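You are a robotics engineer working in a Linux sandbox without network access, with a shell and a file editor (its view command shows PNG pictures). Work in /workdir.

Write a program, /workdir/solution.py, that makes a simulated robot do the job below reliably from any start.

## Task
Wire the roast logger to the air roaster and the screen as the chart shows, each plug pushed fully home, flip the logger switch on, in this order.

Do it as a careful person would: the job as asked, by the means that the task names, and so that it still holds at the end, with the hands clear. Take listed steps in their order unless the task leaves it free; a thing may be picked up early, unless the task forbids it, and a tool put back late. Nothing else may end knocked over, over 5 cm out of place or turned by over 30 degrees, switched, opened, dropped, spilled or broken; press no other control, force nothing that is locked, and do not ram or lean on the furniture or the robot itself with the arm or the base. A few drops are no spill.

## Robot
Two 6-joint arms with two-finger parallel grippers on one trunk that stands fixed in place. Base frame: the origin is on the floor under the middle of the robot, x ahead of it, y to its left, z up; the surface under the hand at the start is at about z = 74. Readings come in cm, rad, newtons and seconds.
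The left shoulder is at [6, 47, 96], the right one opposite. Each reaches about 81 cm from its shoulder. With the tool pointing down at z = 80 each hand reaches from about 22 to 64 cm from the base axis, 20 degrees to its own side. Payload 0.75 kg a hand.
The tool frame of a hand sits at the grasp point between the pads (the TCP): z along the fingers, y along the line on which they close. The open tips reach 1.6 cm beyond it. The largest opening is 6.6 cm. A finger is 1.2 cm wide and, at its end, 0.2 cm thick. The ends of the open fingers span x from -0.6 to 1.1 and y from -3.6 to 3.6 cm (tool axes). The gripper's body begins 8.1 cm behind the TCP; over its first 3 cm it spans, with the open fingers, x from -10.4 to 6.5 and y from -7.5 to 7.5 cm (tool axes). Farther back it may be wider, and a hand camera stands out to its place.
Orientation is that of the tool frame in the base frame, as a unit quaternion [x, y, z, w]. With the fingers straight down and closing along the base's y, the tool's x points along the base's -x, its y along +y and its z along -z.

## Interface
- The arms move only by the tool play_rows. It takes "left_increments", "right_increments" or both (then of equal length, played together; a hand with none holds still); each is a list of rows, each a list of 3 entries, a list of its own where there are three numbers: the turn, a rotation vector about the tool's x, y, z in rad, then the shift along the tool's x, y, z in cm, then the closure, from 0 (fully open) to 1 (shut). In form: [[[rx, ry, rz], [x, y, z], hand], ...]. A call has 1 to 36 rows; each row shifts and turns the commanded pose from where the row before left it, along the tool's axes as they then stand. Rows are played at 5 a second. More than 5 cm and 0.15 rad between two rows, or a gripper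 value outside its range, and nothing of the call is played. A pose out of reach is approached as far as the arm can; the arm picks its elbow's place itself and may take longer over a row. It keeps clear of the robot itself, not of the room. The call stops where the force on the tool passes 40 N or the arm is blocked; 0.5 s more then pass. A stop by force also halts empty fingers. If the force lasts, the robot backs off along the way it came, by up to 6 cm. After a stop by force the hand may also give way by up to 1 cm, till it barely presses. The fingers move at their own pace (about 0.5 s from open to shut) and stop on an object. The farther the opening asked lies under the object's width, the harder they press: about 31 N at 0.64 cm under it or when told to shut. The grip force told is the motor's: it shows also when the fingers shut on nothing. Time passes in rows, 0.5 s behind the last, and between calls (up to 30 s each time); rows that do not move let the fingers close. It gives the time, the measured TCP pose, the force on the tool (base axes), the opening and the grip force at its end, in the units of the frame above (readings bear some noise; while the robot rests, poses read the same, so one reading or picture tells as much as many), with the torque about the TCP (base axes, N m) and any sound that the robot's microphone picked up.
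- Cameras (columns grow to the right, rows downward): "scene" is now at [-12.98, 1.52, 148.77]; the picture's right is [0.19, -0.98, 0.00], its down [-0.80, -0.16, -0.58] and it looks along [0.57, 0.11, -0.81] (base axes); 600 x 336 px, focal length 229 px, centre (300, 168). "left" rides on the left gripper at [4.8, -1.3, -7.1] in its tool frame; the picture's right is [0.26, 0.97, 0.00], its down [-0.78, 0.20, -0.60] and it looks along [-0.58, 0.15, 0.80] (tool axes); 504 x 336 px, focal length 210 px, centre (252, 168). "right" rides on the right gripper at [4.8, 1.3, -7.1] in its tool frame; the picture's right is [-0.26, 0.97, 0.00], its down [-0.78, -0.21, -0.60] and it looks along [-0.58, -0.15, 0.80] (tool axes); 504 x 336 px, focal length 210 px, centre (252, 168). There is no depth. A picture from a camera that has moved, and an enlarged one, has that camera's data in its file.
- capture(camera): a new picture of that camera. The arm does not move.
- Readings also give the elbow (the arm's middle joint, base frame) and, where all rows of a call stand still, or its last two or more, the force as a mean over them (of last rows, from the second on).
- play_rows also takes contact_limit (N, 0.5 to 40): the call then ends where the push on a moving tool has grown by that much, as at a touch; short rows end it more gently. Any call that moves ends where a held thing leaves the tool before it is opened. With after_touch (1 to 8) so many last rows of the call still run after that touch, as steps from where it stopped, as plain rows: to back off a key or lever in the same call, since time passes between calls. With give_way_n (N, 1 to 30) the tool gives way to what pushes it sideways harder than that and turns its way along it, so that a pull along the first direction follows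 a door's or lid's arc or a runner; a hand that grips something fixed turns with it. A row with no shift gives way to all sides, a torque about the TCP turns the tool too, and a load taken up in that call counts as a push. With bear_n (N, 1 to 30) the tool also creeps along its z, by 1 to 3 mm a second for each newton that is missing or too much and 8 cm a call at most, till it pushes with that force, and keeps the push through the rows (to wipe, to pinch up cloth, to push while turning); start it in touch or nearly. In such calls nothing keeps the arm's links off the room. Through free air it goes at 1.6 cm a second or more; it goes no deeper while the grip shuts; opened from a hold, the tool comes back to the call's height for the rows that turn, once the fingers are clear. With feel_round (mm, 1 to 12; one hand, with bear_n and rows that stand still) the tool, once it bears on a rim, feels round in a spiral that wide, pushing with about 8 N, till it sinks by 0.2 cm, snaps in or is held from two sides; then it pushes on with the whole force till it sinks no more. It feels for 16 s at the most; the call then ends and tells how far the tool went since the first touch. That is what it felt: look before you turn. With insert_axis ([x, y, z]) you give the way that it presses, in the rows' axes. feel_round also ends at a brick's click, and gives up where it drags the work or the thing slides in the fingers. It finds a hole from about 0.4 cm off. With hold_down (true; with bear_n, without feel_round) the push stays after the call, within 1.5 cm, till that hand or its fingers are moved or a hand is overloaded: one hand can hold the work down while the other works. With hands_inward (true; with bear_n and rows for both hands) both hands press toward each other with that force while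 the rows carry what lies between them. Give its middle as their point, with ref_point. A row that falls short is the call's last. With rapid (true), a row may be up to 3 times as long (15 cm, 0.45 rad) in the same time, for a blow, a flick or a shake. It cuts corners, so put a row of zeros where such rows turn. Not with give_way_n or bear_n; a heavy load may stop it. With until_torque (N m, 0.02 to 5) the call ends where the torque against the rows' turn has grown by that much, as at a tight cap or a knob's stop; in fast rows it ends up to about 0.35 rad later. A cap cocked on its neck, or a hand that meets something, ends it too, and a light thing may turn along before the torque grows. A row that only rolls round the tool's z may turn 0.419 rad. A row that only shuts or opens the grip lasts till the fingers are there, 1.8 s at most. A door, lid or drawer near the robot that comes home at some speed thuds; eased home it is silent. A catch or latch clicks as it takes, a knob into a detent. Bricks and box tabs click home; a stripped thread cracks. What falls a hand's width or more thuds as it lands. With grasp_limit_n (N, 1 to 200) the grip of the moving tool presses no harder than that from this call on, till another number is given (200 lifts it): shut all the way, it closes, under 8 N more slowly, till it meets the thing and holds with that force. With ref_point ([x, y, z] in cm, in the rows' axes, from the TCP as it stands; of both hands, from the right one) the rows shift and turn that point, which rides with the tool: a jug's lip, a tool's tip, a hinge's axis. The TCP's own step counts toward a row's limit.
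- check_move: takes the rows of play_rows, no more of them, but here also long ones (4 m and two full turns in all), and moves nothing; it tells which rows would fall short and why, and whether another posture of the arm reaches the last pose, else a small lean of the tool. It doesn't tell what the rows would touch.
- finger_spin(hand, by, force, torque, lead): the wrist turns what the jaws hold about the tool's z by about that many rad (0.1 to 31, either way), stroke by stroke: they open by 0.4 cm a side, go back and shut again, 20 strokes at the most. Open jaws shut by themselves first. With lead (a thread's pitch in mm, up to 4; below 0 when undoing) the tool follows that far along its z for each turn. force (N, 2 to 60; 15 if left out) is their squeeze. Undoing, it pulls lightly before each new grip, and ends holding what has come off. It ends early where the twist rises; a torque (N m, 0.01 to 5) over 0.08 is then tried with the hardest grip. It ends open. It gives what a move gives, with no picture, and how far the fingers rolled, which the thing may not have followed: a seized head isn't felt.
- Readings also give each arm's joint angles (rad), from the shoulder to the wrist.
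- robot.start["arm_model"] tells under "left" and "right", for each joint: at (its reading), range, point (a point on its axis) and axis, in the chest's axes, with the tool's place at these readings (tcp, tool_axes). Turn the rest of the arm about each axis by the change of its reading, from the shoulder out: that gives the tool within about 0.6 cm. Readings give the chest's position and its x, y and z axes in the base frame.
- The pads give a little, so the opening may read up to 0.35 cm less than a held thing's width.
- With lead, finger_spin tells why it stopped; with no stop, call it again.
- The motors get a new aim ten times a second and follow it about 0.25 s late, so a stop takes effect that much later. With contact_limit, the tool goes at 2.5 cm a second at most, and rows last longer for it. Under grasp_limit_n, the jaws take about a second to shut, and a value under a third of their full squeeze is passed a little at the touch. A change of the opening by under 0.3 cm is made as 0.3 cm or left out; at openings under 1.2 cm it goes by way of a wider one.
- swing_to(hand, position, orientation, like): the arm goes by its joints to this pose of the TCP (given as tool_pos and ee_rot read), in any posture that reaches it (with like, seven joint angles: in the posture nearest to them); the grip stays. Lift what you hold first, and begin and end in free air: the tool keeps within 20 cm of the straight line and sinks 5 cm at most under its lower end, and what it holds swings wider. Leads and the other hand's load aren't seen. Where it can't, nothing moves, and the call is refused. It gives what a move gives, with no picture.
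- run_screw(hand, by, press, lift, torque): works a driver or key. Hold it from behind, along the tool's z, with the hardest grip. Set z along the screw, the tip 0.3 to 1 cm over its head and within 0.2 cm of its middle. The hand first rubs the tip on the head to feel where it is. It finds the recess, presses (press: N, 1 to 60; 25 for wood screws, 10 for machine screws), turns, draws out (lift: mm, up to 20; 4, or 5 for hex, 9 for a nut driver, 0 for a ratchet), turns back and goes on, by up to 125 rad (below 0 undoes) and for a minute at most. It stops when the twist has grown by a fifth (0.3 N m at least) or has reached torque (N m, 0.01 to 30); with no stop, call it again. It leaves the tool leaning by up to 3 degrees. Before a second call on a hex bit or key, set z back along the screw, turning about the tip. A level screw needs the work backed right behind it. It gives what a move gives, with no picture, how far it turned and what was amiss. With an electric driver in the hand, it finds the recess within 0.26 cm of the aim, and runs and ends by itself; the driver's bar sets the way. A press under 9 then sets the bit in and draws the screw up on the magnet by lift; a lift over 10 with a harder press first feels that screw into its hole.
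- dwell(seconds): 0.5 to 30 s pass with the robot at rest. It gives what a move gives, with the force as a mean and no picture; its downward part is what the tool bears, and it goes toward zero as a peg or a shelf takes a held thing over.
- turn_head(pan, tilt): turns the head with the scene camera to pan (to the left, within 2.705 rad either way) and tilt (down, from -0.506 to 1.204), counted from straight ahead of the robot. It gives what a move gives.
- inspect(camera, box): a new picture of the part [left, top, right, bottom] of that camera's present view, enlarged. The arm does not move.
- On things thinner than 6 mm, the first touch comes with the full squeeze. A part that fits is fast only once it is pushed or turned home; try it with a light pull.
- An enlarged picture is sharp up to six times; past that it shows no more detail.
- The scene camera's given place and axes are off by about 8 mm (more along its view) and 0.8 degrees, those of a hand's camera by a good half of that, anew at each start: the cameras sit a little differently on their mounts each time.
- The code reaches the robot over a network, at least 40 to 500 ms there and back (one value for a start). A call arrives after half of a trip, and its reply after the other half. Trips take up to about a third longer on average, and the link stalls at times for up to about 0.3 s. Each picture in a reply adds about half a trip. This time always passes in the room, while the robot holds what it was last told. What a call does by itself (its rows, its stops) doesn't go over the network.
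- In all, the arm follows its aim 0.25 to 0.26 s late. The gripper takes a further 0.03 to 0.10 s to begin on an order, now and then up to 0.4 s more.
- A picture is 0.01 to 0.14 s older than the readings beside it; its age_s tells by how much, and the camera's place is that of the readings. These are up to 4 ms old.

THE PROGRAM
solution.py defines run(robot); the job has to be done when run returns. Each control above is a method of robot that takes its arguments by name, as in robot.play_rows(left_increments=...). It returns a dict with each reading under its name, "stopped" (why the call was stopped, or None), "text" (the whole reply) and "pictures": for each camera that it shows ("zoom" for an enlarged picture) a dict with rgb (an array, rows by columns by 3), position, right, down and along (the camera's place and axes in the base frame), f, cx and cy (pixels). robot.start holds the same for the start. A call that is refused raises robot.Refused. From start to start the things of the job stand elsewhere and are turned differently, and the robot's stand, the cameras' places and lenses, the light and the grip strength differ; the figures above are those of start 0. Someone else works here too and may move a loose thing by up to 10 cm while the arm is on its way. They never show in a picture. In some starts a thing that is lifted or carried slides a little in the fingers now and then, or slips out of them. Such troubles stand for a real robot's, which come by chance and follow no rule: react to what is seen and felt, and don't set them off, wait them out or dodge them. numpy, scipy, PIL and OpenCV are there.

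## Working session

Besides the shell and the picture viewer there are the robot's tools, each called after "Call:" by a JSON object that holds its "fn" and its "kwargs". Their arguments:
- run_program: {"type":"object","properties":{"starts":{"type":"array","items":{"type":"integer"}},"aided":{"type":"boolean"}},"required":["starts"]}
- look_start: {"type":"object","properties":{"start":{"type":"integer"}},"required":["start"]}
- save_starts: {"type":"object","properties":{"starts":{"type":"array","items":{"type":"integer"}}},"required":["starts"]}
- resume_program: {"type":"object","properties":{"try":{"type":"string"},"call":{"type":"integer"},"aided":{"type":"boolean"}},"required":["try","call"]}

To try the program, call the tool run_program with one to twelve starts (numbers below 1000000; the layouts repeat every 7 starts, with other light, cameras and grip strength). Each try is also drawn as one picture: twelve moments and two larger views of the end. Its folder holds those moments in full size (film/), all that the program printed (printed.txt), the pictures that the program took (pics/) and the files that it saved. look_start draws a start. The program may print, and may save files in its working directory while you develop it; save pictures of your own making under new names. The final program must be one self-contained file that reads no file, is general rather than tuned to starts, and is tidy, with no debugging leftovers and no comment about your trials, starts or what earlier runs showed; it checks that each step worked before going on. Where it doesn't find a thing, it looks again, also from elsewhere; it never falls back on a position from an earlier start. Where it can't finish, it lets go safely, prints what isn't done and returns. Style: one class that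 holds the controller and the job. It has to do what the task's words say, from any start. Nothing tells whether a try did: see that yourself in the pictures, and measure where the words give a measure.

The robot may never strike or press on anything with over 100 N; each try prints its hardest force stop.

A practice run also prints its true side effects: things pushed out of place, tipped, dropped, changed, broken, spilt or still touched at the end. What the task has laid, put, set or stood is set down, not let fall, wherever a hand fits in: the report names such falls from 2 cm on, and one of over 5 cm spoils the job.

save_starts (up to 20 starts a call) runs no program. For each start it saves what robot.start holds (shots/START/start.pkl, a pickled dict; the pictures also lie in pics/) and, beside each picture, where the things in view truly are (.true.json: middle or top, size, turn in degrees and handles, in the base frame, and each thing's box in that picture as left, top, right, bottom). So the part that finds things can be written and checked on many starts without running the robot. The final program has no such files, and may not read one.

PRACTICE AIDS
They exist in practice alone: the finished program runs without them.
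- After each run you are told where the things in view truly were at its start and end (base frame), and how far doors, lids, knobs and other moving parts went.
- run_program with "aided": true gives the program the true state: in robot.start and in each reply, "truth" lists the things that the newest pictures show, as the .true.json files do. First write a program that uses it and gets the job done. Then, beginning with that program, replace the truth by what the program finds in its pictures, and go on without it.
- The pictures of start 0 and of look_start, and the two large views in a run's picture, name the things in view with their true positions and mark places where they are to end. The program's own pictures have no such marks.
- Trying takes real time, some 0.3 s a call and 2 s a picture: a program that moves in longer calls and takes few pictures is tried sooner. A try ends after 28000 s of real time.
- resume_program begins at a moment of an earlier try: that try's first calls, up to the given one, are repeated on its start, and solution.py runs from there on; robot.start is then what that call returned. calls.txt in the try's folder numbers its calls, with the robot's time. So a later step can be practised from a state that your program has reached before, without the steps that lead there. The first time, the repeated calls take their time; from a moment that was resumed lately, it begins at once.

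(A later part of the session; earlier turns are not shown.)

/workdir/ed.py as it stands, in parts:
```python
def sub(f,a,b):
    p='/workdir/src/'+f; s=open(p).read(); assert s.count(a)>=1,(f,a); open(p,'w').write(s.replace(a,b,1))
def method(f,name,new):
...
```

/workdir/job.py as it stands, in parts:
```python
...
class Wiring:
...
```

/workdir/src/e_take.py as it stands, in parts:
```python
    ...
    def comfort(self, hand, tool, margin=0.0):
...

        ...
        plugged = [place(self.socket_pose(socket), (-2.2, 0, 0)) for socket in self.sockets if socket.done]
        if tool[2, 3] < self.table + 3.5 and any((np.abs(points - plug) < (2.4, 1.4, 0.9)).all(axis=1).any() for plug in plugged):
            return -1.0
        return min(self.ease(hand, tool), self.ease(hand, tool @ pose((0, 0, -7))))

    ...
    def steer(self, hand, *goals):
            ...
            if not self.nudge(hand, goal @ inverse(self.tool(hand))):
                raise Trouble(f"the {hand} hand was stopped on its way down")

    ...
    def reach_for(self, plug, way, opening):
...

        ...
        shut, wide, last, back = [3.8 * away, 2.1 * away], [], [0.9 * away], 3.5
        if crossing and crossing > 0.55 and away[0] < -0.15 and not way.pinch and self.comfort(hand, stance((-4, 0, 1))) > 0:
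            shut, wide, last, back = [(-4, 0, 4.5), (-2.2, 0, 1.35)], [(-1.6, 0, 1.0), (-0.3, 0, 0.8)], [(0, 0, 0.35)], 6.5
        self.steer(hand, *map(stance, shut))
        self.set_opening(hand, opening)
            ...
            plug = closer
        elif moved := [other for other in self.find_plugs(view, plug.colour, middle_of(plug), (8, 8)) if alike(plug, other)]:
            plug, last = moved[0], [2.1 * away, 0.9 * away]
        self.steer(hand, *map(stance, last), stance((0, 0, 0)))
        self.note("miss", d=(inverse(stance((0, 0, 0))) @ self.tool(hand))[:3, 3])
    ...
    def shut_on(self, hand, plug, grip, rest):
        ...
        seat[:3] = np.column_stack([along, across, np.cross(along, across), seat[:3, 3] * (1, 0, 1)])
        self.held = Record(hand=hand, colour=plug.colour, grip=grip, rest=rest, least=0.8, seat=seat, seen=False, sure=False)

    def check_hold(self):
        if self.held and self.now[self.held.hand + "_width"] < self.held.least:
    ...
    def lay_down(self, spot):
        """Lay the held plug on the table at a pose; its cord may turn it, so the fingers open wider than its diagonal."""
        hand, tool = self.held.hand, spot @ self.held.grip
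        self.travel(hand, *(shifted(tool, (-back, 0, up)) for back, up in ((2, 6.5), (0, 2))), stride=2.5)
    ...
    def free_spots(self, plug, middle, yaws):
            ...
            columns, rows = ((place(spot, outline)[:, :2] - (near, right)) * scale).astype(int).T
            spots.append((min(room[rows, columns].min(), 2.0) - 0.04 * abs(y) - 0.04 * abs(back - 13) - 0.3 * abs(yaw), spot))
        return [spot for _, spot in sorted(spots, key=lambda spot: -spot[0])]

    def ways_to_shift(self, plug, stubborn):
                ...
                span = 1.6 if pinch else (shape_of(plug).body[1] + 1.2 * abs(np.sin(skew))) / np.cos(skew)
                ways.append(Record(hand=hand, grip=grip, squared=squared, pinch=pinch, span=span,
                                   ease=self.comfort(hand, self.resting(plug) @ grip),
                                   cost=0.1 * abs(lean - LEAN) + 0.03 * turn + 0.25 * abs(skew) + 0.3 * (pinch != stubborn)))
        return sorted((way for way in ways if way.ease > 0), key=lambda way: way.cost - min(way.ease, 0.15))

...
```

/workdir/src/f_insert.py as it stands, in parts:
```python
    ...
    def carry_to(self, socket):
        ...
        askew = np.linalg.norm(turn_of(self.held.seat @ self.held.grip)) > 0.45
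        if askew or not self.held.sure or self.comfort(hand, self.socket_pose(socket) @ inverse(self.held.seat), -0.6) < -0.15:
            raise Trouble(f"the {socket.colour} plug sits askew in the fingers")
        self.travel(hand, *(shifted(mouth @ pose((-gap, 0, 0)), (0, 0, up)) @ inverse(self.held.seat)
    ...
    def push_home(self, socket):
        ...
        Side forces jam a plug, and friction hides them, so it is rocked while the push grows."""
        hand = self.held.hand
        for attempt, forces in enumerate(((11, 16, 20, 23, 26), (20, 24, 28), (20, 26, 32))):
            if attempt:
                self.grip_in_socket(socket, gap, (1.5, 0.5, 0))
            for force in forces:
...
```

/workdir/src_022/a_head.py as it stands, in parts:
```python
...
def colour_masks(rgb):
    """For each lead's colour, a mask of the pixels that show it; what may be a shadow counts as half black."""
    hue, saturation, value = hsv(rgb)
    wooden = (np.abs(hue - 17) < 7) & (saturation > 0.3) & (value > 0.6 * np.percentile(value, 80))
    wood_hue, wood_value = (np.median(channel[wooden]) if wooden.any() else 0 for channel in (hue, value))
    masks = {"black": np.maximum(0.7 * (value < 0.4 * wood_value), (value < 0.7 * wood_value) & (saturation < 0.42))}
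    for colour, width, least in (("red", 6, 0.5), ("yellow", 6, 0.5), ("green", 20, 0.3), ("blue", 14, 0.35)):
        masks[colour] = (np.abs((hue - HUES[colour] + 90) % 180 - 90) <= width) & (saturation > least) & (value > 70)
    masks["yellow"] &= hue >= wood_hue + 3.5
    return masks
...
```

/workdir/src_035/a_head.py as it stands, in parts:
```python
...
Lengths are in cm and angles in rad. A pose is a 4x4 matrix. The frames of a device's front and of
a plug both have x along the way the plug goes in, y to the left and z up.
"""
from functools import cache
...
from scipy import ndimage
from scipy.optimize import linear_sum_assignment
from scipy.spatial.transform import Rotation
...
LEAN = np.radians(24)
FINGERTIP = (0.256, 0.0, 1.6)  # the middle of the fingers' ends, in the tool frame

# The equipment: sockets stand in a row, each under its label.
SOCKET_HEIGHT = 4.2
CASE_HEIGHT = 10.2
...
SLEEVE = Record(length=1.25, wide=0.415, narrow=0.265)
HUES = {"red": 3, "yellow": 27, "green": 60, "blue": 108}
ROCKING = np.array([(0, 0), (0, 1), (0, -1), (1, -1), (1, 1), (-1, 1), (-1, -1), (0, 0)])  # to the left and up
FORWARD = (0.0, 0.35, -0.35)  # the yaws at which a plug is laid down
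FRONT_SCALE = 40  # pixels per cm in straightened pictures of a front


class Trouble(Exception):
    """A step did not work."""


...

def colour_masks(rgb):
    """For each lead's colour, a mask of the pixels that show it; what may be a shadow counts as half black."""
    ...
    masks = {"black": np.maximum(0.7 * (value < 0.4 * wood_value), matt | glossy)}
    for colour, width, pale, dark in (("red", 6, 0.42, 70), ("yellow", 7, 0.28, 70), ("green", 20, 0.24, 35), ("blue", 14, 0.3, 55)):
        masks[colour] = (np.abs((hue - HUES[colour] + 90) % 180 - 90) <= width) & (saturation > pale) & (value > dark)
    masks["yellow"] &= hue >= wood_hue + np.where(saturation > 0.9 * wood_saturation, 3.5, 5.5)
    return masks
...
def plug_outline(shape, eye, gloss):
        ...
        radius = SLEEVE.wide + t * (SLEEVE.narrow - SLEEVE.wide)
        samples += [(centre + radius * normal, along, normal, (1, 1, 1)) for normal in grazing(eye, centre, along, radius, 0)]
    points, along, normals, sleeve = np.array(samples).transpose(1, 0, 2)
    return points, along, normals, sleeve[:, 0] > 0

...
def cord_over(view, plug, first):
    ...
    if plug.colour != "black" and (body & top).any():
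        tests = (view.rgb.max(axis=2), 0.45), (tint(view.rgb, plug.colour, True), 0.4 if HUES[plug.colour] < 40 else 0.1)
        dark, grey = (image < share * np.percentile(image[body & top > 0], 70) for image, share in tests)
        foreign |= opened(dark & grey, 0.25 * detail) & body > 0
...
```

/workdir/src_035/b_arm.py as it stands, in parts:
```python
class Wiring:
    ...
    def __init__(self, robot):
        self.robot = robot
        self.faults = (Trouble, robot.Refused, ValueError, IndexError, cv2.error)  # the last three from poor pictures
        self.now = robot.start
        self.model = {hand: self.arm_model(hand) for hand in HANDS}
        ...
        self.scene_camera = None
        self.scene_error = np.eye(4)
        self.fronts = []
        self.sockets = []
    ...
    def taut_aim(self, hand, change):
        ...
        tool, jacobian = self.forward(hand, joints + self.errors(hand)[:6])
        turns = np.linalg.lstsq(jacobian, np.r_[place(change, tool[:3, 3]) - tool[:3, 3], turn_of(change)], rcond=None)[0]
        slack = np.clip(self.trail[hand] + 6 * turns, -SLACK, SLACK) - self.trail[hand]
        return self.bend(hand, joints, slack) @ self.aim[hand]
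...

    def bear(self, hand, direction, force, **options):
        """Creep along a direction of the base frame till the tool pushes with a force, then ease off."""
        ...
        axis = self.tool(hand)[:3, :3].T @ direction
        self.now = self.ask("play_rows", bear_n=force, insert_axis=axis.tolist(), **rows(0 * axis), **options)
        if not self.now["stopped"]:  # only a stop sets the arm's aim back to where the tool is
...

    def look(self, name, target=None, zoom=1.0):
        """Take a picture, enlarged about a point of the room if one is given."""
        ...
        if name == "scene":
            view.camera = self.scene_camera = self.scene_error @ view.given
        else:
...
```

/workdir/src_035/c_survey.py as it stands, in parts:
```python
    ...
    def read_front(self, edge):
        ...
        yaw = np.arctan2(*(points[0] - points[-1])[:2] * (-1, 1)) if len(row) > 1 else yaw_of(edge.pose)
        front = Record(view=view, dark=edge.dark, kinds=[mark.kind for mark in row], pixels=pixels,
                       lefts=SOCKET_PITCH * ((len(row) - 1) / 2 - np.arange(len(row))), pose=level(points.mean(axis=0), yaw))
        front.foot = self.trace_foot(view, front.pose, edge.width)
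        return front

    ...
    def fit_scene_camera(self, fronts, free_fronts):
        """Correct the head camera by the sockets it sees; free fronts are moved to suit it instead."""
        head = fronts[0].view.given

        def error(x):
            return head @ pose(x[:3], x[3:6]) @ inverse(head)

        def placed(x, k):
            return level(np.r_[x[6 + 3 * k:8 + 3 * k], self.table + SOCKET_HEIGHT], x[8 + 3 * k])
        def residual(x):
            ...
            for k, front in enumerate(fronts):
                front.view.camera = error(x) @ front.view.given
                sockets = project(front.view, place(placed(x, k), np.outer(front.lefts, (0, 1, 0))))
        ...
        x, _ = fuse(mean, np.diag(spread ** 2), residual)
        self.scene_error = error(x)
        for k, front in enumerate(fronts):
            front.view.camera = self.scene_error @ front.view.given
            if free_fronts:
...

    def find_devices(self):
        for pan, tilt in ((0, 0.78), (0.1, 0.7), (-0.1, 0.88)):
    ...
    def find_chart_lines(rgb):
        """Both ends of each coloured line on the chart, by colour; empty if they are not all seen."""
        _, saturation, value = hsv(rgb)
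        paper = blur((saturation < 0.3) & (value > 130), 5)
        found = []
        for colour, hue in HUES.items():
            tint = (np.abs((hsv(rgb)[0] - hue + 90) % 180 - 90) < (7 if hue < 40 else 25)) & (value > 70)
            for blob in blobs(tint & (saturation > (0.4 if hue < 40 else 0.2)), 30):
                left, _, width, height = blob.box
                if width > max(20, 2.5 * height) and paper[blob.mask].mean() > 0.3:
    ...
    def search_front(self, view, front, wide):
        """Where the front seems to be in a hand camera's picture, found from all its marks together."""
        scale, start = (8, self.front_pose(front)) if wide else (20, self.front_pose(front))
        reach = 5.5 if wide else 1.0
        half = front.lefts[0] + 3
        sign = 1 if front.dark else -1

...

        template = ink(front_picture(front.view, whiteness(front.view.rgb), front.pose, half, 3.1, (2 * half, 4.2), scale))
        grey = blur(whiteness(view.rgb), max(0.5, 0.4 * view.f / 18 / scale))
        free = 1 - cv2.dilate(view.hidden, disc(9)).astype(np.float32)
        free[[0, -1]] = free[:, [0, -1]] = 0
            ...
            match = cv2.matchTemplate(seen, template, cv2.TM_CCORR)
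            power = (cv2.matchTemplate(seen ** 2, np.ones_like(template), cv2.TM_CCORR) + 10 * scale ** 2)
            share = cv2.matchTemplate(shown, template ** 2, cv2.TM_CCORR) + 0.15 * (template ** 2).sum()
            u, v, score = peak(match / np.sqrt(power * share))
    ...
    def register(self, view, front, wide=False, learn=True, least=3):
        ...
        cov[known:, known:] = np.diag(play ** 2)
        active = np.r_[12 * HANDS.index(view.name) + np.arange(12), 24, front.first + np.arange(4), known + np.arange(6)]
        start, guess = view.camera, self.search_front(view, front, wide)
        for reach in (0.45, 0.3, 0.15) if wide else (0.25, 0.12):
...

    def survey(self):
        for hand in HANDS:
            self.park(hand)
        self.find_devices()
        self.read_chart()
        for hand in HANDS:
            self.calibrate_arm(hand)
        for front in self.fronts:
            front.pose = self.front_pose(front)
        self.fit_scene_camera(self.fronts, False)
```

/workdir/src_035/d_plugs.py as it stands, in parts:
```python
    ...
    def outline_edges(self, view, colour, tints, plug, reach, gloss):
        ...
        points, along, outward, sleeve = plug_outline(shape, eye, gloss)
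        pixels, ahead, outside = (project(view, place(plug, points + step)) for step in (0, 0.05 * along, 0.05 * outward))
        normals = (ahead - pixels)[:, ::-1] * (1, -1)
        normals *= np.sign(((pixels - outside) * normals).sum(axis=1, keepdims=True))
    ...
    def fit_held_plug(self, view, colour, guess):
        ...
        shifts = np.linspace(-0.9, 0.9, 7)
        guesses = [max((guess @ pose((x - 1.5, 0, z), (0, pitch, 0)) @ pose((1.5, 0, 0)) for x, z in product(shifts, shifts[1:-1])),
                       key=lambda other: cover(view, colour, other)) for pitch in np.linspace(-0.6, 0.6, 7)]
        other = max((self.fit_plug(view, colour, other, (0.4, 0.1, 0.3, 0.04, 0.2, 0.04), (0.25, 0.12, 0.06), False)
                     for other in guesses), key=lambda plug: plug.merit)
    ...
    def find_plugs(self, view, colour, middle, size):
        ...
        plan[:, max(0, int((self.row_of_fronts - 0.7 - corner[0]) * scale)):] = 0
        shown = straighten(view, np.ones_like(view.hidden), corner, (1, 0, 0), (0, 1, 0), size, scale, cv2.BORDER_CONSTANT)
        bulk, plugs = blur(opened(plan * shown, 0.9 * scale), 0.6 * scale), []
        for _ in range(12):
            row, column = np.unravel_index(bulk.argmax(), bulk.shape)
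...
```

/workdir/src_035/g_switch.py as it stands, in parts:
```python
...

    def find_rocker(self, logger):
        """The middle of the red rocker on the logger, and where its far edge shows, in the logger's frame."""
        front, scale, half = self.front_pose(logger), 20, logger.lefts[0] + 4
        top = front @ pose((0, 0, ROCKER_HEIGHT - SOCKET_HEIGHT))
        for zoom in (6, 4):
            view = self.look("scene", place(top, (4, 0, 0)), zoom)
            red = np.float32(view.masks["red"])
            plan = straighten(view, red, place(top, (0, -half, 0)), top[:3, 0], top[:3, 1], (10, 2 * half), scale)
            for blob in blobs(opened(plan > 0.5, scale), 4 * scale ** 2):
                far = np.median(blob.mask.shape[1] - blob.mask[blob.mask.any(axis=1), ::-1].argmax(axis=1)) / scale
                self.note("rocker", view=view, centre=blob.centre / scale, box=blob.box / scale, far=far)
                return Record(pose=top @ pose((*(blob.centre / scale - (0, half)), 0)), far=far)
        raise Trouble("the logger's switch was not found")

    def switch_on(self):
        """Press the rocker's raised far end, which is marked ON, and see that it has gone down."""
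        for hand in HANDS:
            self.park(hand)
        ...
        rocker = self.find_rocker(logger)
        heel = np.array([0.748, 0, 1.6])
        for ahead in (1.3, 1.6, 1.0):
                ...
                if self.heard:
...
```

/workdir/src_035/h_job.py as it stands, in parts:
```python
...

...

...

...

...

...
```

```bash
cd /workdir; cat > /tmp/e.py <<'EOF'
import sys; sys.path.insert(0,'/workdir')
from ed import sub, method
import glob, re
A,B,C,D,E,F,G,H='a_head.py b_arm.py c_survey.py d_plugs.py e_take.py f_insert.py g_switch.py h_job.py'.split()

# ---- head
sub(A,'''HUES = {"red": 3, "yellow": 27, "green": 60, "blue": 108}
''','''HUES = {"red": 3, "yellow": 27, "green": 60, "blue": 108}
# How far a lead's hue may stray, and its least saturation and brightness.
SHADES = {"red": (6, 0.42, 70), "yellow": (7, 0.28, 70), "green": (20, 0.24, 35), "blue": (14, 0.3, 55)}
''')
sub(A,'''    for colour, width, pale, dark in (("red", 6, 0.42, 70), ("yellow", 7, 0.28, 70), ("green", 20, 0.24, 35), ("blue", 14, 0.3, 55)):
        masks[colour] = (np.abs((hue - HUES[colour] + 90) % 180 - 90) <= width) & (saturation > pale) & (value > dark)
''','''    for colour, (width, pale, dark) in SHADES.items():
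        masks[colour] = (hue_distance(hue, colour) <= width) & (saturation > pale) & (value > dark)
''')
sub(A,'''def colour_masks(rgb):''','''def hue_distance(hue, colour):
    return np.abs((hue - HUES[colour] + 90) % 180 - 90)


def colour_masks(rgb):''')
sub(A,'''FINGERTIP = (0.256, 0.0, 1.6)  # the middle of the fingers' ends, in the tool frame
''','''FINGERTIP = (0.256, 0.0, 1.6)  # the middle of the fingers' ends, in the tool frame
FINGER_HEEL = (0.748, 0.0, 1.6)  # their lowest corner when they lean forward
HEAD_POSES = ((0.0, 0.78), (0.1, 0.7), (-0.1, 0.88))  # pan and tilt
''')
sub(A,'''FRONT_SCALE = 40  # pixels per cm in straightened pictures of a front


class Trouble(Exception):
    """A step did not work."""
''','''FRONT_SCALE = 40  # pixels per cm in straightened pictures of a front
''')
sub(A,'''        samples += [(centre + radius * normal, along, normal, (1, 1, 1)) for normal in grazing(eye, centre, along, radius, 0)]
''','''        samples += [(centre + radius * normal, along, normal, (1, 1, 1))
                    for normal in grazing(eye, centre, along, radius, 0)]
''')
sub(A,'''        tests = (view.rgb.max(axis=2), 0.45), (tint(view.rgb, plug.colour, True), 0.4 if HUES[plug.colour] < 40 else 0.1)
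''','''        tests = [(view.rgb.max(axis=2), 0.45),
                 (tint(view.rgb, plug.colour, True), 0.4 if HUES[plug.colour] < 40 else 0.1)]
''')
sub(A,'''a plug both have x along the way the plug goes in, y to the left and z up.
''','''a plug both have x along the way the plug goes in, y to the left and z up. A step that does not work
raises a RuntimeError, upon which the hands let go and the work is looked at afresh.
''')

# ---- arm
sub(B,'''        self.faults = (Trouble, robot.Refused, ValueError, IndexError, cv2.error)  # the last three from poor pictures
''','''        poor_pictures = ValueError, IndexError, cv2.error
        self.faults = RuntimeError, robot.Refused, *poor_pictures
''')
sub(B,'''        self.scene_error = np.eye(4)
''','''        self.scene_error = np.eye(4)  # how the head camera sits on its mount
''')
sub(B,'''        turns = np.linalg.lstsq(jacobian, np.r_[place(change, tool[:3, 3]) - tool[:3, 3], turn_of(change)], rcond=None)[0]
''','''        twist = np.r_[place(change, tool[:3, 3]) - tool[:3, 3], turn_of(change)]
        turns = np.linalg.lstsq(jacobian, twist, rcond=None)[0]
''')
sub(B,'def bear(self, hand, direction, force, **options):','def bear(self, hand, direction, force):')
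sub(B,'**rows(0 * axis), **options)','**rows(0 * axis))')
sub(B,'view.camera = self.scene_camera = self.scene_error @ view.given','view.camera = self.scene_camera = view.given @ self.scene_error')
sub(B,'''    def look(self, name, target=None, zoom=1.0):''','''    def turn_head(self, pan, tilt):
        """Turn the head, and give its whole view from there."""
        self.now = self.ask("turn_head", pan=pan, tilt=tilt)
        return self.look("scene")

    def look(self, name, target=None, zoom=1.0):''')

# ---- survey
sub(C,'''        front = Record(view=view, dark=edge.dark, kinds=[mark.kind for mark in row], pixels=pixels,
                       lefts=SOCKET_PITCH * ((len(row) - 1) / 2 - np.arange(len(row))), pose=level(points.mean(axis=0), yaw))
''','''        front = Record(view=view, dark=edge.dark, kinds=[mark.kind for mark in row], pixels=pixels,
                       lefts=SOCKET_PITCH * ((len(row) - 1) / 2 - np.arange(len(row))),
                       pose=level(points.mean(axis=0), yaw))
''')
sub(C,'''        head = fronts[0].view.given

        def error(x):
            return head @ pose(x[:3], x[3:6]) @ inverse(head)

''','')
sub(C,'front.view.camera = error(x) @ front.view.given','front.view.camera = front.view.given @ pose(x[:3], x[3:6])')
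sub(C,'self.scene_error = error(x)','self.scene_error = pose(x[:3], x[3:6])')
sub(C,'front.view.camera = self.scene_error @ front.view.given','front.view.camera = front.view.given @ self.scene_error')
method(C,'find_devices','''
    def find_devices(self, view):
        """Find the fronts and their sockets, and take the fronts' places into the belief."""
        fronts = [front for front in map(self.read_front, self.find_device_edges(view)) if front]
        if sorted(kind for front in fronts for kind in front.kinds) != sorted(2 * list(LEADS.values())):
            raise Trouble("the ten sockets were not found")
        self.fit_scene_camera(fronts, free_fronts=True)
        self.fronts, self.sockets = fronts, []
        shared = np.kron(np.ones((len(fronts),) * 2), np.diag([2.0, 1.5, 0.014, 0.02]) ** 2)
        own = np.diag(np.tile([0.6, 0.4, 0.008, 0.02], len(fronts)) ** 2)
        self.belief, self.doubt = self.belief[:25], block_diag(self.doubt[:25, :25], shared + own)
        for front in fronts:
            front.first = len(self.belief)
            self.belief = np.r_[self.belief, front.pose[:2, 3], yaw_of(front.pose), 0]
            self.learn_front(front)
''')
sub(A,'from scipy.optimize','from scipy.linalg import block_diag\nfrom scipy.optimize')
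method(C,'survey','''
    def survey(self):
        """Find the sockets, read the chart and calibrate both arms against the sockets."""
        for hand in HANDS:
            self.park(hand)
        for head in HEAD_POSES:
            self.scene_error = np.eye(4)
            if self.attempt(self.find_devices, self.turn_head(*head)) and self.attempt(self.read_chart):
                break
        else:
            raise Trouble("the wiring could not be made out from any view")
        for hand in HANDS:
            self.calibrate_arm(hand)
        for front in self.fronts:
            front.pose = self.front_pose(front)
        self.fit_scene_camera(self.fronts, free_fronts=False)
''')
sub(C,'''        _, saturation, value = hsv(rgb)
        paper = blur((saturation < 0.3) & (value > 130), 5)
        found = []
        for colour, hue in HUES.items():
            tint = (np.abs((hsv(rgb)[0] - hue + 90) % 180 - 90) < (7 if hue < 40 else 25)) & (value > 70)
            for blob in blobs(tint & (saturation > (0.4 if hue < 40 else 0.2)), 30):
''','''        hue, saturation, value = hsv(rgb)
        paper = blur((saturation < 0.3) & (value > 130), 5)
        found = []
        for colour in HUES:
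            stray, pale = (7, 0.4) if HUES[colour] < 40 else (25, 0.2)
            for blob in blobs((hue_distance(hue, colour) < stray) & (saturation > pale) & (value > 70), 30):
''')
sub(C,'''        scale, start = (8, self.front_pose(front)) if wide else (20, self.front_pose(front))
        reach = 5.5 if wide else 1.0
        half = front.lefts[0] + 3
''','''        scale, reach = (8, 5.5) if wide else (20, 1.0)
        start, half = self.front_pose(front), front.lefts[0] + 3
''')
sub(C,'''        template = ink(front_picture(front.view, whiteness(front.view.rgb), front.pose, half, 3.1, (2 * half, 4.2), scale))
''','''        template = ink(front_picture(front.view, whiteness(front.view.rgb), front.pose,
                                     half, 3.1, (2 * half, 4.2), scale))
''')
sub(C,'''            power = (cv2.matchTemplate(seen ** 2, np.ones_like(template), cv2.TM_CCORR) + 10 * scale ** 2)
''','''            power = cv2.matchTemplate(seen ** 2, np.ones_like(template), cv2.TM_CCORR) + 10 * scale ** 2
''')
sub(C,'''        active = np.r_[12 * HANDS.index(view.name) + np.arange(12), 24, front.first + np.arange(4), known + np.arange(6)]
''','''        arm = 12 * HANDS.index(view.name)
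        active = np.r_[arm:arm + 12, 24, front.first:front.first + 4, known:known + 6]
''')

# ---- plugs
sub(D,'''        pixels, ahead, outside = (project(view, place(plug, points + step)) for step in (0, 0.05 * along, 0.05 * outward))
''','''        pixels, ahead, outside = (project(view, place(plug, points + 0.05 * step)) for step in (0, along, outward))
''')
sub(D,'''        guesses = [max((guess @ pose((x - 1.5, 0, z), (0, pitch, 0)) @ pose((1.5, 0, 0)) for x, z in product(shifts, shifts[1:-1])),
                       key=lambda other: cover(view, colour, other)) for pitch in np.linspace(-0.6, 0.6, 7)]
''','''        guesses = []
        for pitch in np.linspace(-0.6, 0.6, 7):
            tipped = [guess @ pose((x - 1.5, 0, z), (0, pitch, 0)) @ pose((1.5, 0, 0))
                      for x, z in product(shifts, shifts[1:-1])]
            guesses.append(max(tipped, key=lambda other: cover(view, colour, other)))
''')
sub(D,'''        shown = straighten(view, np.ones_like(view.hidden), corner, (1, 0, 0), (0, 1, 0), size, scale, cv2.BORDER_CONSTANT)
''','''        shown = straighten(view, np.ones_like(view.hidden), corner, (1, 0, 0), (0, 1, 0), size, scale,
                           cv2.BORDER_CONSTANT)
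''')

# ---- take
sub(E,'''        if tool[2, 3] < self.table + 3.5 and any((np.abs(points - plug) < (2.4, 1.4, 0.9)).all(axis=1).any() for plug in plugged):
''','''        touches = any((np.abs(points - plug) < (2.4, 1.4, 0.9)).all(axis=1).any() for plug in plugged)
        if touches and tool[2, 3] < self.table + 3.5:
''')
sub(E,'''        if crossing and crossing > 0.55 and away[0] < -0.15 and not way.pinch and self.comfort(hand, stance((-4, 0, 1))) > 0:
            shut, wide, last, back = [(-4, 0, 4.5), (-2.2, 0, 1.35)], [(-1.6, 0, 1.0), (-0.3, 0, 0.8)], [(0, 0, 0.35)], 6.5
''','''        from_behind = crossing and crossing > 0.55 and away[0] < -0.15 and not way.pinch
        if from_behind and self.comfort(hand, stance((-4, 0, 1))) > 0:
            shut, wide = [(-4, 0, 4.5), (-2.2, 0, 1.35)], [(-1.6, 0, 1.0), (-0.3, 0, 0.8)]
            last, back = [(0, 0, 0.35)], 6.5
''')
sub(E,'''        elif moved := [other for other in self.find_plugs(view, plug.colour, middle_of(plug), (8, 8)) if alike(plug, other)]:
''','''        elif moved := [other for other in self.find_plugs(view, plug.colour, middle_of(plug), (8, 8))
                       if alike(plug, other)]:
''')
sub(E,'''        self.held = Record(hand=hand, colour=plug.colour, grip=grip, rest=rest, least=0.8, seat=seat, seen=False, sure=False)
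''','''        self.held = Record(hand=hand, colour=plug.colour, grip=grip, rest=rest, least=0.8,
                           seat=seat, seen=False, sure=False)
''')
sub(E,'''        """Lay the held plug on the table at a pose; its cord may turn it, so the fingers open wider than its diagonal."""
''','''        """Lay the held plug on the table; its cord may turn it, so the fingers open wider than its diagonal."""
''')
sub(E,'''            spots.append((min(room[rows, columns].min(), 2.0) - 0.04 * abs(y) - 0.04 * abs(back - 13) - 0.3 * abs(yaw), spot))
''','''            free = min(room[rows, columns].min(), 2.0)
            spots.append((free - 0.04 * abs(y) - 0.04 * abs(back - 13) - 0.3 * abs(yaw), spot))
''')
sub(E,'''                ways.append(Record(hand=hand, grip=grip, squared=squared, pinch=pinch, span=span,
                                   ease=self.comfort(hand, self.resting(plug) @ grip),
                                   cost=0.1 * abs(lean - LEAN) + 0.03 * turn + 0.25 * abs(skew) + 0.3 * (pinch != stubborn)))
''','''                cost = 0.1 * abs(lean - LEAN) + 0.03 * turn + 0.25 * abs(skew) + 0.3 * (pinch != stubborn)
                ways.append(Record(hand=hand, grip=grip, squared=squared, pinch=pinch, span=span, cost=cost,
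                                   ease=self.comfort(hand, self.resting(plug) @ grip)))
''')

# ---- insert
sub(F,'''        if askew or not self.held.sure or self.comfort(hand, self.socket_pose(socket) @ inverse(self.held.seat), -0.6) < -0.15:
''','''        cramped = self.comfort(hand, self.socket_pose(socket) @ inverse(self.held.seat), -0.6) < -0.15
        if askew or cramped or not self.held.sure:
''')
sub(F,'''        hand = self.held.hand
        for attempt, forces in enumerate(((11, 16, 20, 23, 26), (20, 24, 28), (20, 26, 32))):
            if attempt:
''','''        hand, gap = self.held.hand, None
        for forces in ((11, 16, 20, 23, 26), (20, 24, 28), (20, 26, 32)):
            if gap is not None:
''')

# ---- switch
method(G,'find_rocker','''
    def find_rocker(self, logger):
        """The middle of the red rocker on the logger, and where its far edge shows, in the logger's frame."""
        front, scale, half = self.front_pose(logger), 20, logger.lefts[0] + 4
        top = front @ pose((0, 0, ROCKER_HEIGHT - SOCKET_HEIGHT))
        for head, zoom in ((None, 6), (None, 4), *product(HEAD_POSES, [5])):
            if head:
                self.turn_head(*head)
            view = self.look("scene", place(top, (4, 0, 0)), zoom)
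            red = np.float32(view.masks["red"])
            plan = straighten(view, red, place(top, (0, -half, 0)), top[:3, 0], top[:3, 1], (10, 2 * half), scale)
            for blob in blobs(opened(plan > 0.5, scale), 4 * scale ** 2):
                far = np.median(blob.mask.shape[1] - blob.mask[blob.mask.any(axis=1), ::-1].argmax(axis=1)) / scale
                self.note("rocker", view=view, centre=blob.centre / scale, box=blob.box / scale, far=far)
                return Record(pose=top @ pose((*(blob.centre / scale - (0, half)), 0)), far=far)
        raise Trouble("the logger's switch was not found")
''')
sub(G,'''        heel = np.array([0.748, 0, 1.6])
''','')
sub(G,'@ pose(-heel)','@ inverse(pose(FINGER_HEEL))')
sub(G,'pose(heel))','pose(FINGER_HEEL))')

# ---- job
sub(H,'''            return [waiting.get(id(socket), self.socket_pose(socket)) for socket in self.sockets if socket.colour == colour]
''','''            return [waiting.get(id(socket), self.socket_pose(socket)) for socket in self.sockets_for(colour)]
''')
sub(H,'''                    points = max(np.split(points, 2), key=lambda half: np.linalg.norm(half - plug.pose[:2, 3], axis=1).min())
''','''                    points = max(np.split(points, 2),
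                                 key=lambda half: np.linalg.norm(half - plug.pose[:2, 3], axis=1).min())
''')
sub(H,'''[self.socket_pose(socket)[1, 3] for socket in self.sockets if socket.colour == plug.colour]''','''[self.socket_pose(socket)[1, 3] for socket in self.sockets_for(plug.colour)]''')
sub(H,'''        costs = [hindrance(k, frozenset()) + rest(frozenset([k])) + 0.05 * move.socket.tries ** 2 - 3 * move.socket.passed
                 for k, move in enumerate(moves)]
''','''        costs = [hindrance(k, frozenset()) + rest(frozenset([k]))
                 + 0.05 * move.socket.tries ** 2 - 3 * move.socket.passed for k, move in enumerate(moves)]
''')
sub(H,'''            spots = [spot for spot in self.free_spots(plug, side * least, FORWARD) if 0 <= side * spot[1, 3] - least < 4]
''','''            spots = [spot for spot in self.free_spots(plug, side * least, FORWARD)
                     if 0 <= side * spot[1, 3] - least < 4]
''')
sub(H,'''sum(socket.done for socket in self.sockets if socket.colour == colour) < 2''','''sum(socket.done for socket in self.sockets_for(colour)) < 2''')
sub(H,'''    def possible_moves(self, plugs, sockets):''','''    def sockets_for(self, colour):
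        return [socket for socket in self.sockets if socket.colour == colour]

    def possible_moves(self, plugs, sockets):''')
for p in glob.glob('/workdir/src/[a-h]_*.py'):
    s=open(p).read(); open(p,'w').write(s.replace('raise Trouble(','raise RuntimeError('))
EOF
python3 /tmp/e.py; grep -n Trouble src/*; cat > mkfinal.py <<'EOF'
import glob, re, sys, ast, builtins, py_compile
out = sys.argv[1] if len(sys.argv) > 1 else 'final.py'
parts = [open(p).read() for p in sorted(glob.glob('/workdir/src/[a-h]_*.py'))]
text = parts[0].rstrip('\n') + '\n\n\n' + '\n\n'.join(p.strip('\n') for p in parts[1:]) + '\n\n\ndef run(robot):\n    Wiring(robot).do_job()\n'
text = ''.join(l for l in text.splitlines(True) if not l.strip().startswith('self.note('))
assert 'note' not in text
open(out, 'w').write(text)
py_compile.compile(out, doraise=True)
for i, l in enumerate(text.splitlines(), 1):
    if len(l) > 120: print('long', i, l)
    if l != l.rstrip(): print('trailing', i)
if '\n\n\n\n' in text or re.search(r'\n\n\n    ', text): print('blank lines')
tree = ast.parse(text)
loads = {n.id for n in ast.walk(tree) if isinstance(n, ast.Name) and isinstance(n.ctx, ast.Load)}
attrs = {n.attr for n in ast.walk(tree) if isinstance(n, ast.Attribute) and isinstance(n.ctx, ast.Load)}
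top = set()
for n in tree.body:
    if isinstance(n, (ast.Import, ast.ImportFrom)): top |= {a.asname or a.name for a in n.names}
    elif isinstance(n, (ast.FunctionDef, ast.ClassDef)): top.add(n.name)
    elif isinstance(n, ast.Assign): top |= {t.id for t in n.targets}
print('unused top', top - loads - {'run'})
cls = next(n for n in tree.body if isinstance(n, ast.ClassDef))
methods = {n.name for n in cls.body if isinstance(n, ast.FunctionDef)}
print('unused methods', methods - attrs - {'__init__'})
stores = {n.attr for n in ast.walk(tree) if isinstance(n, ast.Attribute) and isinstance(n.ctx, ast.Store)}
keys = {k.arg for n in ast.walk(tree) if isinstance(n, ast.Call) and getattr(n.func, 'id', '') == 'Record' for k in n.keywords}
print('unread attributes', (stores | keys) - attrs)
selfs = {n.attr for n in ast.walk(tree) if isinstance(n, ast.Attribute) and getattr(n.value, 'id', '') == 'self'}
print('unknown self', selfs - methods - stores)
for f in [n for n in tree.body if isinstance(n, ast.FunctionDef)] + [n for n in cls.body if isinstance(n, ast.FunctionDef)]:
    st = {n.id for n in ast.walk(f) if isinstance(n, ast.Name) and isinstance(n.ctx, ast.Store)} | {n.arg for n in ast.walk(f) if isinstance(n, ast.arg)} | {n.name for n in ast.walk(f) if isinstance(n, (ast.FunctionDef, ast.ExceptHandler)) and n is not f and n.name}
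    ld = {n.id for n in ast.walk(f) if isinstance(n, ast.Name) and isinstance(n.ctx, ast.Load)}
    if st - ld - {'_', 'self'}: print(f.name, 'unused', st - ld - {'_', 'self'})
    if ld - st - top - set(dir(builtins)): print(f.name, 'undefined', ld - st - top - set(dir(builtins)))
    if st & top: print(f.name, 'shadows', st & top)
print(len(text.splitlines()), 'lines')
EOF
python3 mkfinal.py final.py
```

```text
unused top set()
unused methods set()
unread attributes set()
unknown self set()
1897 lines
```

```bash
cd /workdir; cat > t46.py <<'EOF'
import sys, os, numpy as np, time
from replay import *
src = ''.join(open('/workdir/'+f).read() for f in ('final.py','dev.py','x_cls.py','x_mix.py'))
ns = {}; exec(compile(src,'x','exec'), ns)
def flat(v):
    if isinstance(v,(list,tuple)): return [x for u in v for x in flat(u)]
    return [v]
class Cmp(Replay):
    worst=0
    def __getattr__(s,name):
        inner=Replay.__getattr__(s,name)
        def call(**kw):
            if s.i<len(s.c) and s.c[s.i][0]==name:
                old=s.c[s.i][1]; assert old.keys()==kw.keys(),(s.i,old.keys(),kw.keys())
                for k in kw:
                    a,b=flat(kw[k]),flat(old[k]); assert len(a)==len(b),(s.i,k)
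                    if isinstance(a[0],str): assert a==b
                    else:
                        d=np.abs(np.subtract(a,b)).max()
                        if d>max(s.worst,1e-3): print('diff',s.i,name,k,d)
                        s.worst=max(s.worst,d)
            return inner(**kw)
        return call
os.makedirs('/tmp/rp',exist_ok=True); os.chdir('/tmp/rp')
for d in sys.argv[1:]:
    r=Cmp('/workdir/runs/'+d); w=ns['M'](r); w.logf=open('/dev/null','w'); t=time.time()
    try: w.do_job()
    except Done as e: print('diverged',e)
    print(d, r.i, len(r.c), r.worst, round(time.time()-t))
EOF
python3 t46.py 035_start73 035_start77
```

```text
diff 58 play_rows left_increments 0.0012598185516230487
diff 65 play_rows left_increments 0.003466181443020133
diff 66 play_rows left_increments 0.00777273987434543
diff 67 play_rows left_increments 0.03485227529550977
mixed at 181
All leads are in and the logger is on.
035_start73 592 592 0.03485227529550977 39
mixed at 142
diff 156 play_rows right_increments 0.0017188560040040934
diff 166 play_rows right_increments 0.02003406907532032
diff 168 play_rows right_increments 0.023088946026776108Traceback (most recent call last):
  File "/workdir/t46.py", line 27, in <module>
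    try: w.do_job()
         ~~~~~~~~^^
  File "x", line 1888, in do_job
  File "x", line 1810, in attempt
  File "x", line 1883, in work
  File "x", line 1868, in wire
  File "x", line 1810, in attempt
  File "x", line 1841, in next_move
  File "x", line 1799, in make_move
  File "x", line 1406, in take
  File "x", line 1387, in reach_for
  File "x", line 1346, in steer
  File "x", line 639, in nudge
  File "x", line 601, in command
  File "x", line 1945, in ask
  File "x", line 491, in ask
  File "/workdir/t46.py", line 16, in call
    a,b=flat(kw[k]),flat(old[k]); assert len(a)==len(b),(s.i,k)
                                         ^^^^^^^^^^^^^^
AssertionError: (384, 'left_increments')
```

```bash
cd /workdir; cat src_035/[a-y]_*.py > /tmp/old.py; sed "s#open('/workdir/'+f).read() for f in ('final.py',#open(f if f[0]=='/' else '/workdir/'+f).read() for f in ('/tmp/old.py',#" t46.py > t47.py; python3 t47.py 035_start73 2>&1 | tail; cp final.py solution.py; sed -n '1,52p' solution.py; tail -22 solution.py
```

```text
  File "x", line 1880, in do_job
  File "x", line 1802, in attempt
  File "x", line 1872, in work
  File "x", line 1962, in survey
  File "x", line 1950, in mix
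  File "x", line 1942, in pair
  File "x", line 1283, in survey_plugs
  File "x", line 1917, in note
  File "x", line 1929, in hook
AttributeError: 'M' object has no attribute 'vf'
"""Wire the roast logger to the roaster and the screen as the chart shows, then switch it on.

Lengths are in cm and angles in rad. A pose is a 4x4 matrix. The frames of a device's front and of
a plug both have x along the way the plug goes in, y to the left and z up. A step that does not work
raises a RuntimeError, upon which the hands let go and the work is looked at afresh.
"""
from functools import cache
from itertools import product
from types import SimpleNamespace as Record

import cv2
import numpy as np
from scipy import ndimage
from scipy.linalg import block_diag
from scipy.optimize import linear_sum_assignment
from scipy.spatial.transform import Rotation
from scipy.stats import theilslopes

HANDS = ("left", "right")
SIDE = {"left": 1.0, "right": -1.0}
JOINTS = [0, 1, 3, 4, 5, 6]
TABLE_Z = 74.0
STIFFNESS = np.array([7800, 21000, 24000, 4300, 8000, 3000])  # of the joints, in N cm per rad
SLACK = np.array([4.5, 12, 6.5, 0.5, 2.5, 4]) / 1000  # how far friction lets each joint trail its aim
FULL_OPENING = 6.6
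LEAN = np.radians(24)
FINGERTIP = (0.256, 0.0, 1.6)  # the middle of the fingers' ends, in the tool frame
FINGER_HEEL = (0.748, 0.0, 1.6)  # their lowest corner when they lean forward
HEAD_POSES = ((0.0, 0.78), (0.1, 0.7), (-0.1, 0.88))  # pan and tilt

# The equipment: sockets stand in a row, each under its label.
SOCKET_HEIGHT = 4.2
CASE_HEIGHT = 10.2
ROCKER_HEIGHT = 9.1
SOCKET_PITCH = 5.0
LABEL_RISE = 2.2
HOLES = {"pair": [(0.56, 0.27), (-0.56, 0.31)], "jack": [(0.0, 0.25)], "net": [(0.0, None)]}
LEADS = {"green": "pair", "yellow": "pair", "red": "pair", "black": "jack", "blue": "net"}
# A plug's frame lies in the middle of its body's front. Behind the body comes a black sleeve.
PLUGS = {"pair": Record(body=(3.2, 2.5, 1.3), nose=(1.5, 1.55, 0.45), gloss=[0.05], cord=48),
         "jack": Record(body=(3.0, 1.4, 1.4), nose=(1.4, 0.35, 0.35), gloss=[0.28, 0.05], cord=35),
         "net": Record(body=(2.8, 1.6, 1.4), nose=(1.3, 1.2, 0.85), gloss=[0.05], cord=40)}
ROUNDING = 0.2
SLEEVE = Record(length=1.25, wide=0.415, narrow=0.265)
HUES = {"red": 3, "yellow": 27, "green": 60, "blue": 108}
# How far a lead's hue may stray, and its least saturation and brightness.
SHADES = {"red": (6, 0.42, 70), "yellow": (7, 0.28, 70), "green": (20, 0.24, 35), "blue": (14, 0.3, 55)}
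ROCKING = np.array([(0, 0), (0, 1), (0, -1), (1, -1), (1, 1), (-1, 1), (-1, -1), (0, 0)])  # to the left and up
FORWARD = (0.0, 0.35, -0.35)  # the yaws at which a plug is laid down
FRONT_SCALE = 40  # pixels per cm in straightened pictures of a front


                for socket in plugged:
                    socket.tries += not socket.done

    def work(self):
        self.survey()
        if not self.attempt(self.set_aside):
            self.let_go_safely()
        self.wire()
        if all(socket.done for socket in self.sockets):
            self.switch_on()

    def do_job(self):
        if not self.attempt(self.work):
            self.let_go_safely()
        for colour in LEADS:
            if sum(socket.done for socket in self.sockets_for(colour)) < 2:
                print(f"Not done: the {colour} lead is not plugged in at both ends.")
        print("All leads are in and the logger is on." if self.switched_on else "Not done: the logger is not on.")


def run(robot):
    Wiring(robot).do_job()
```

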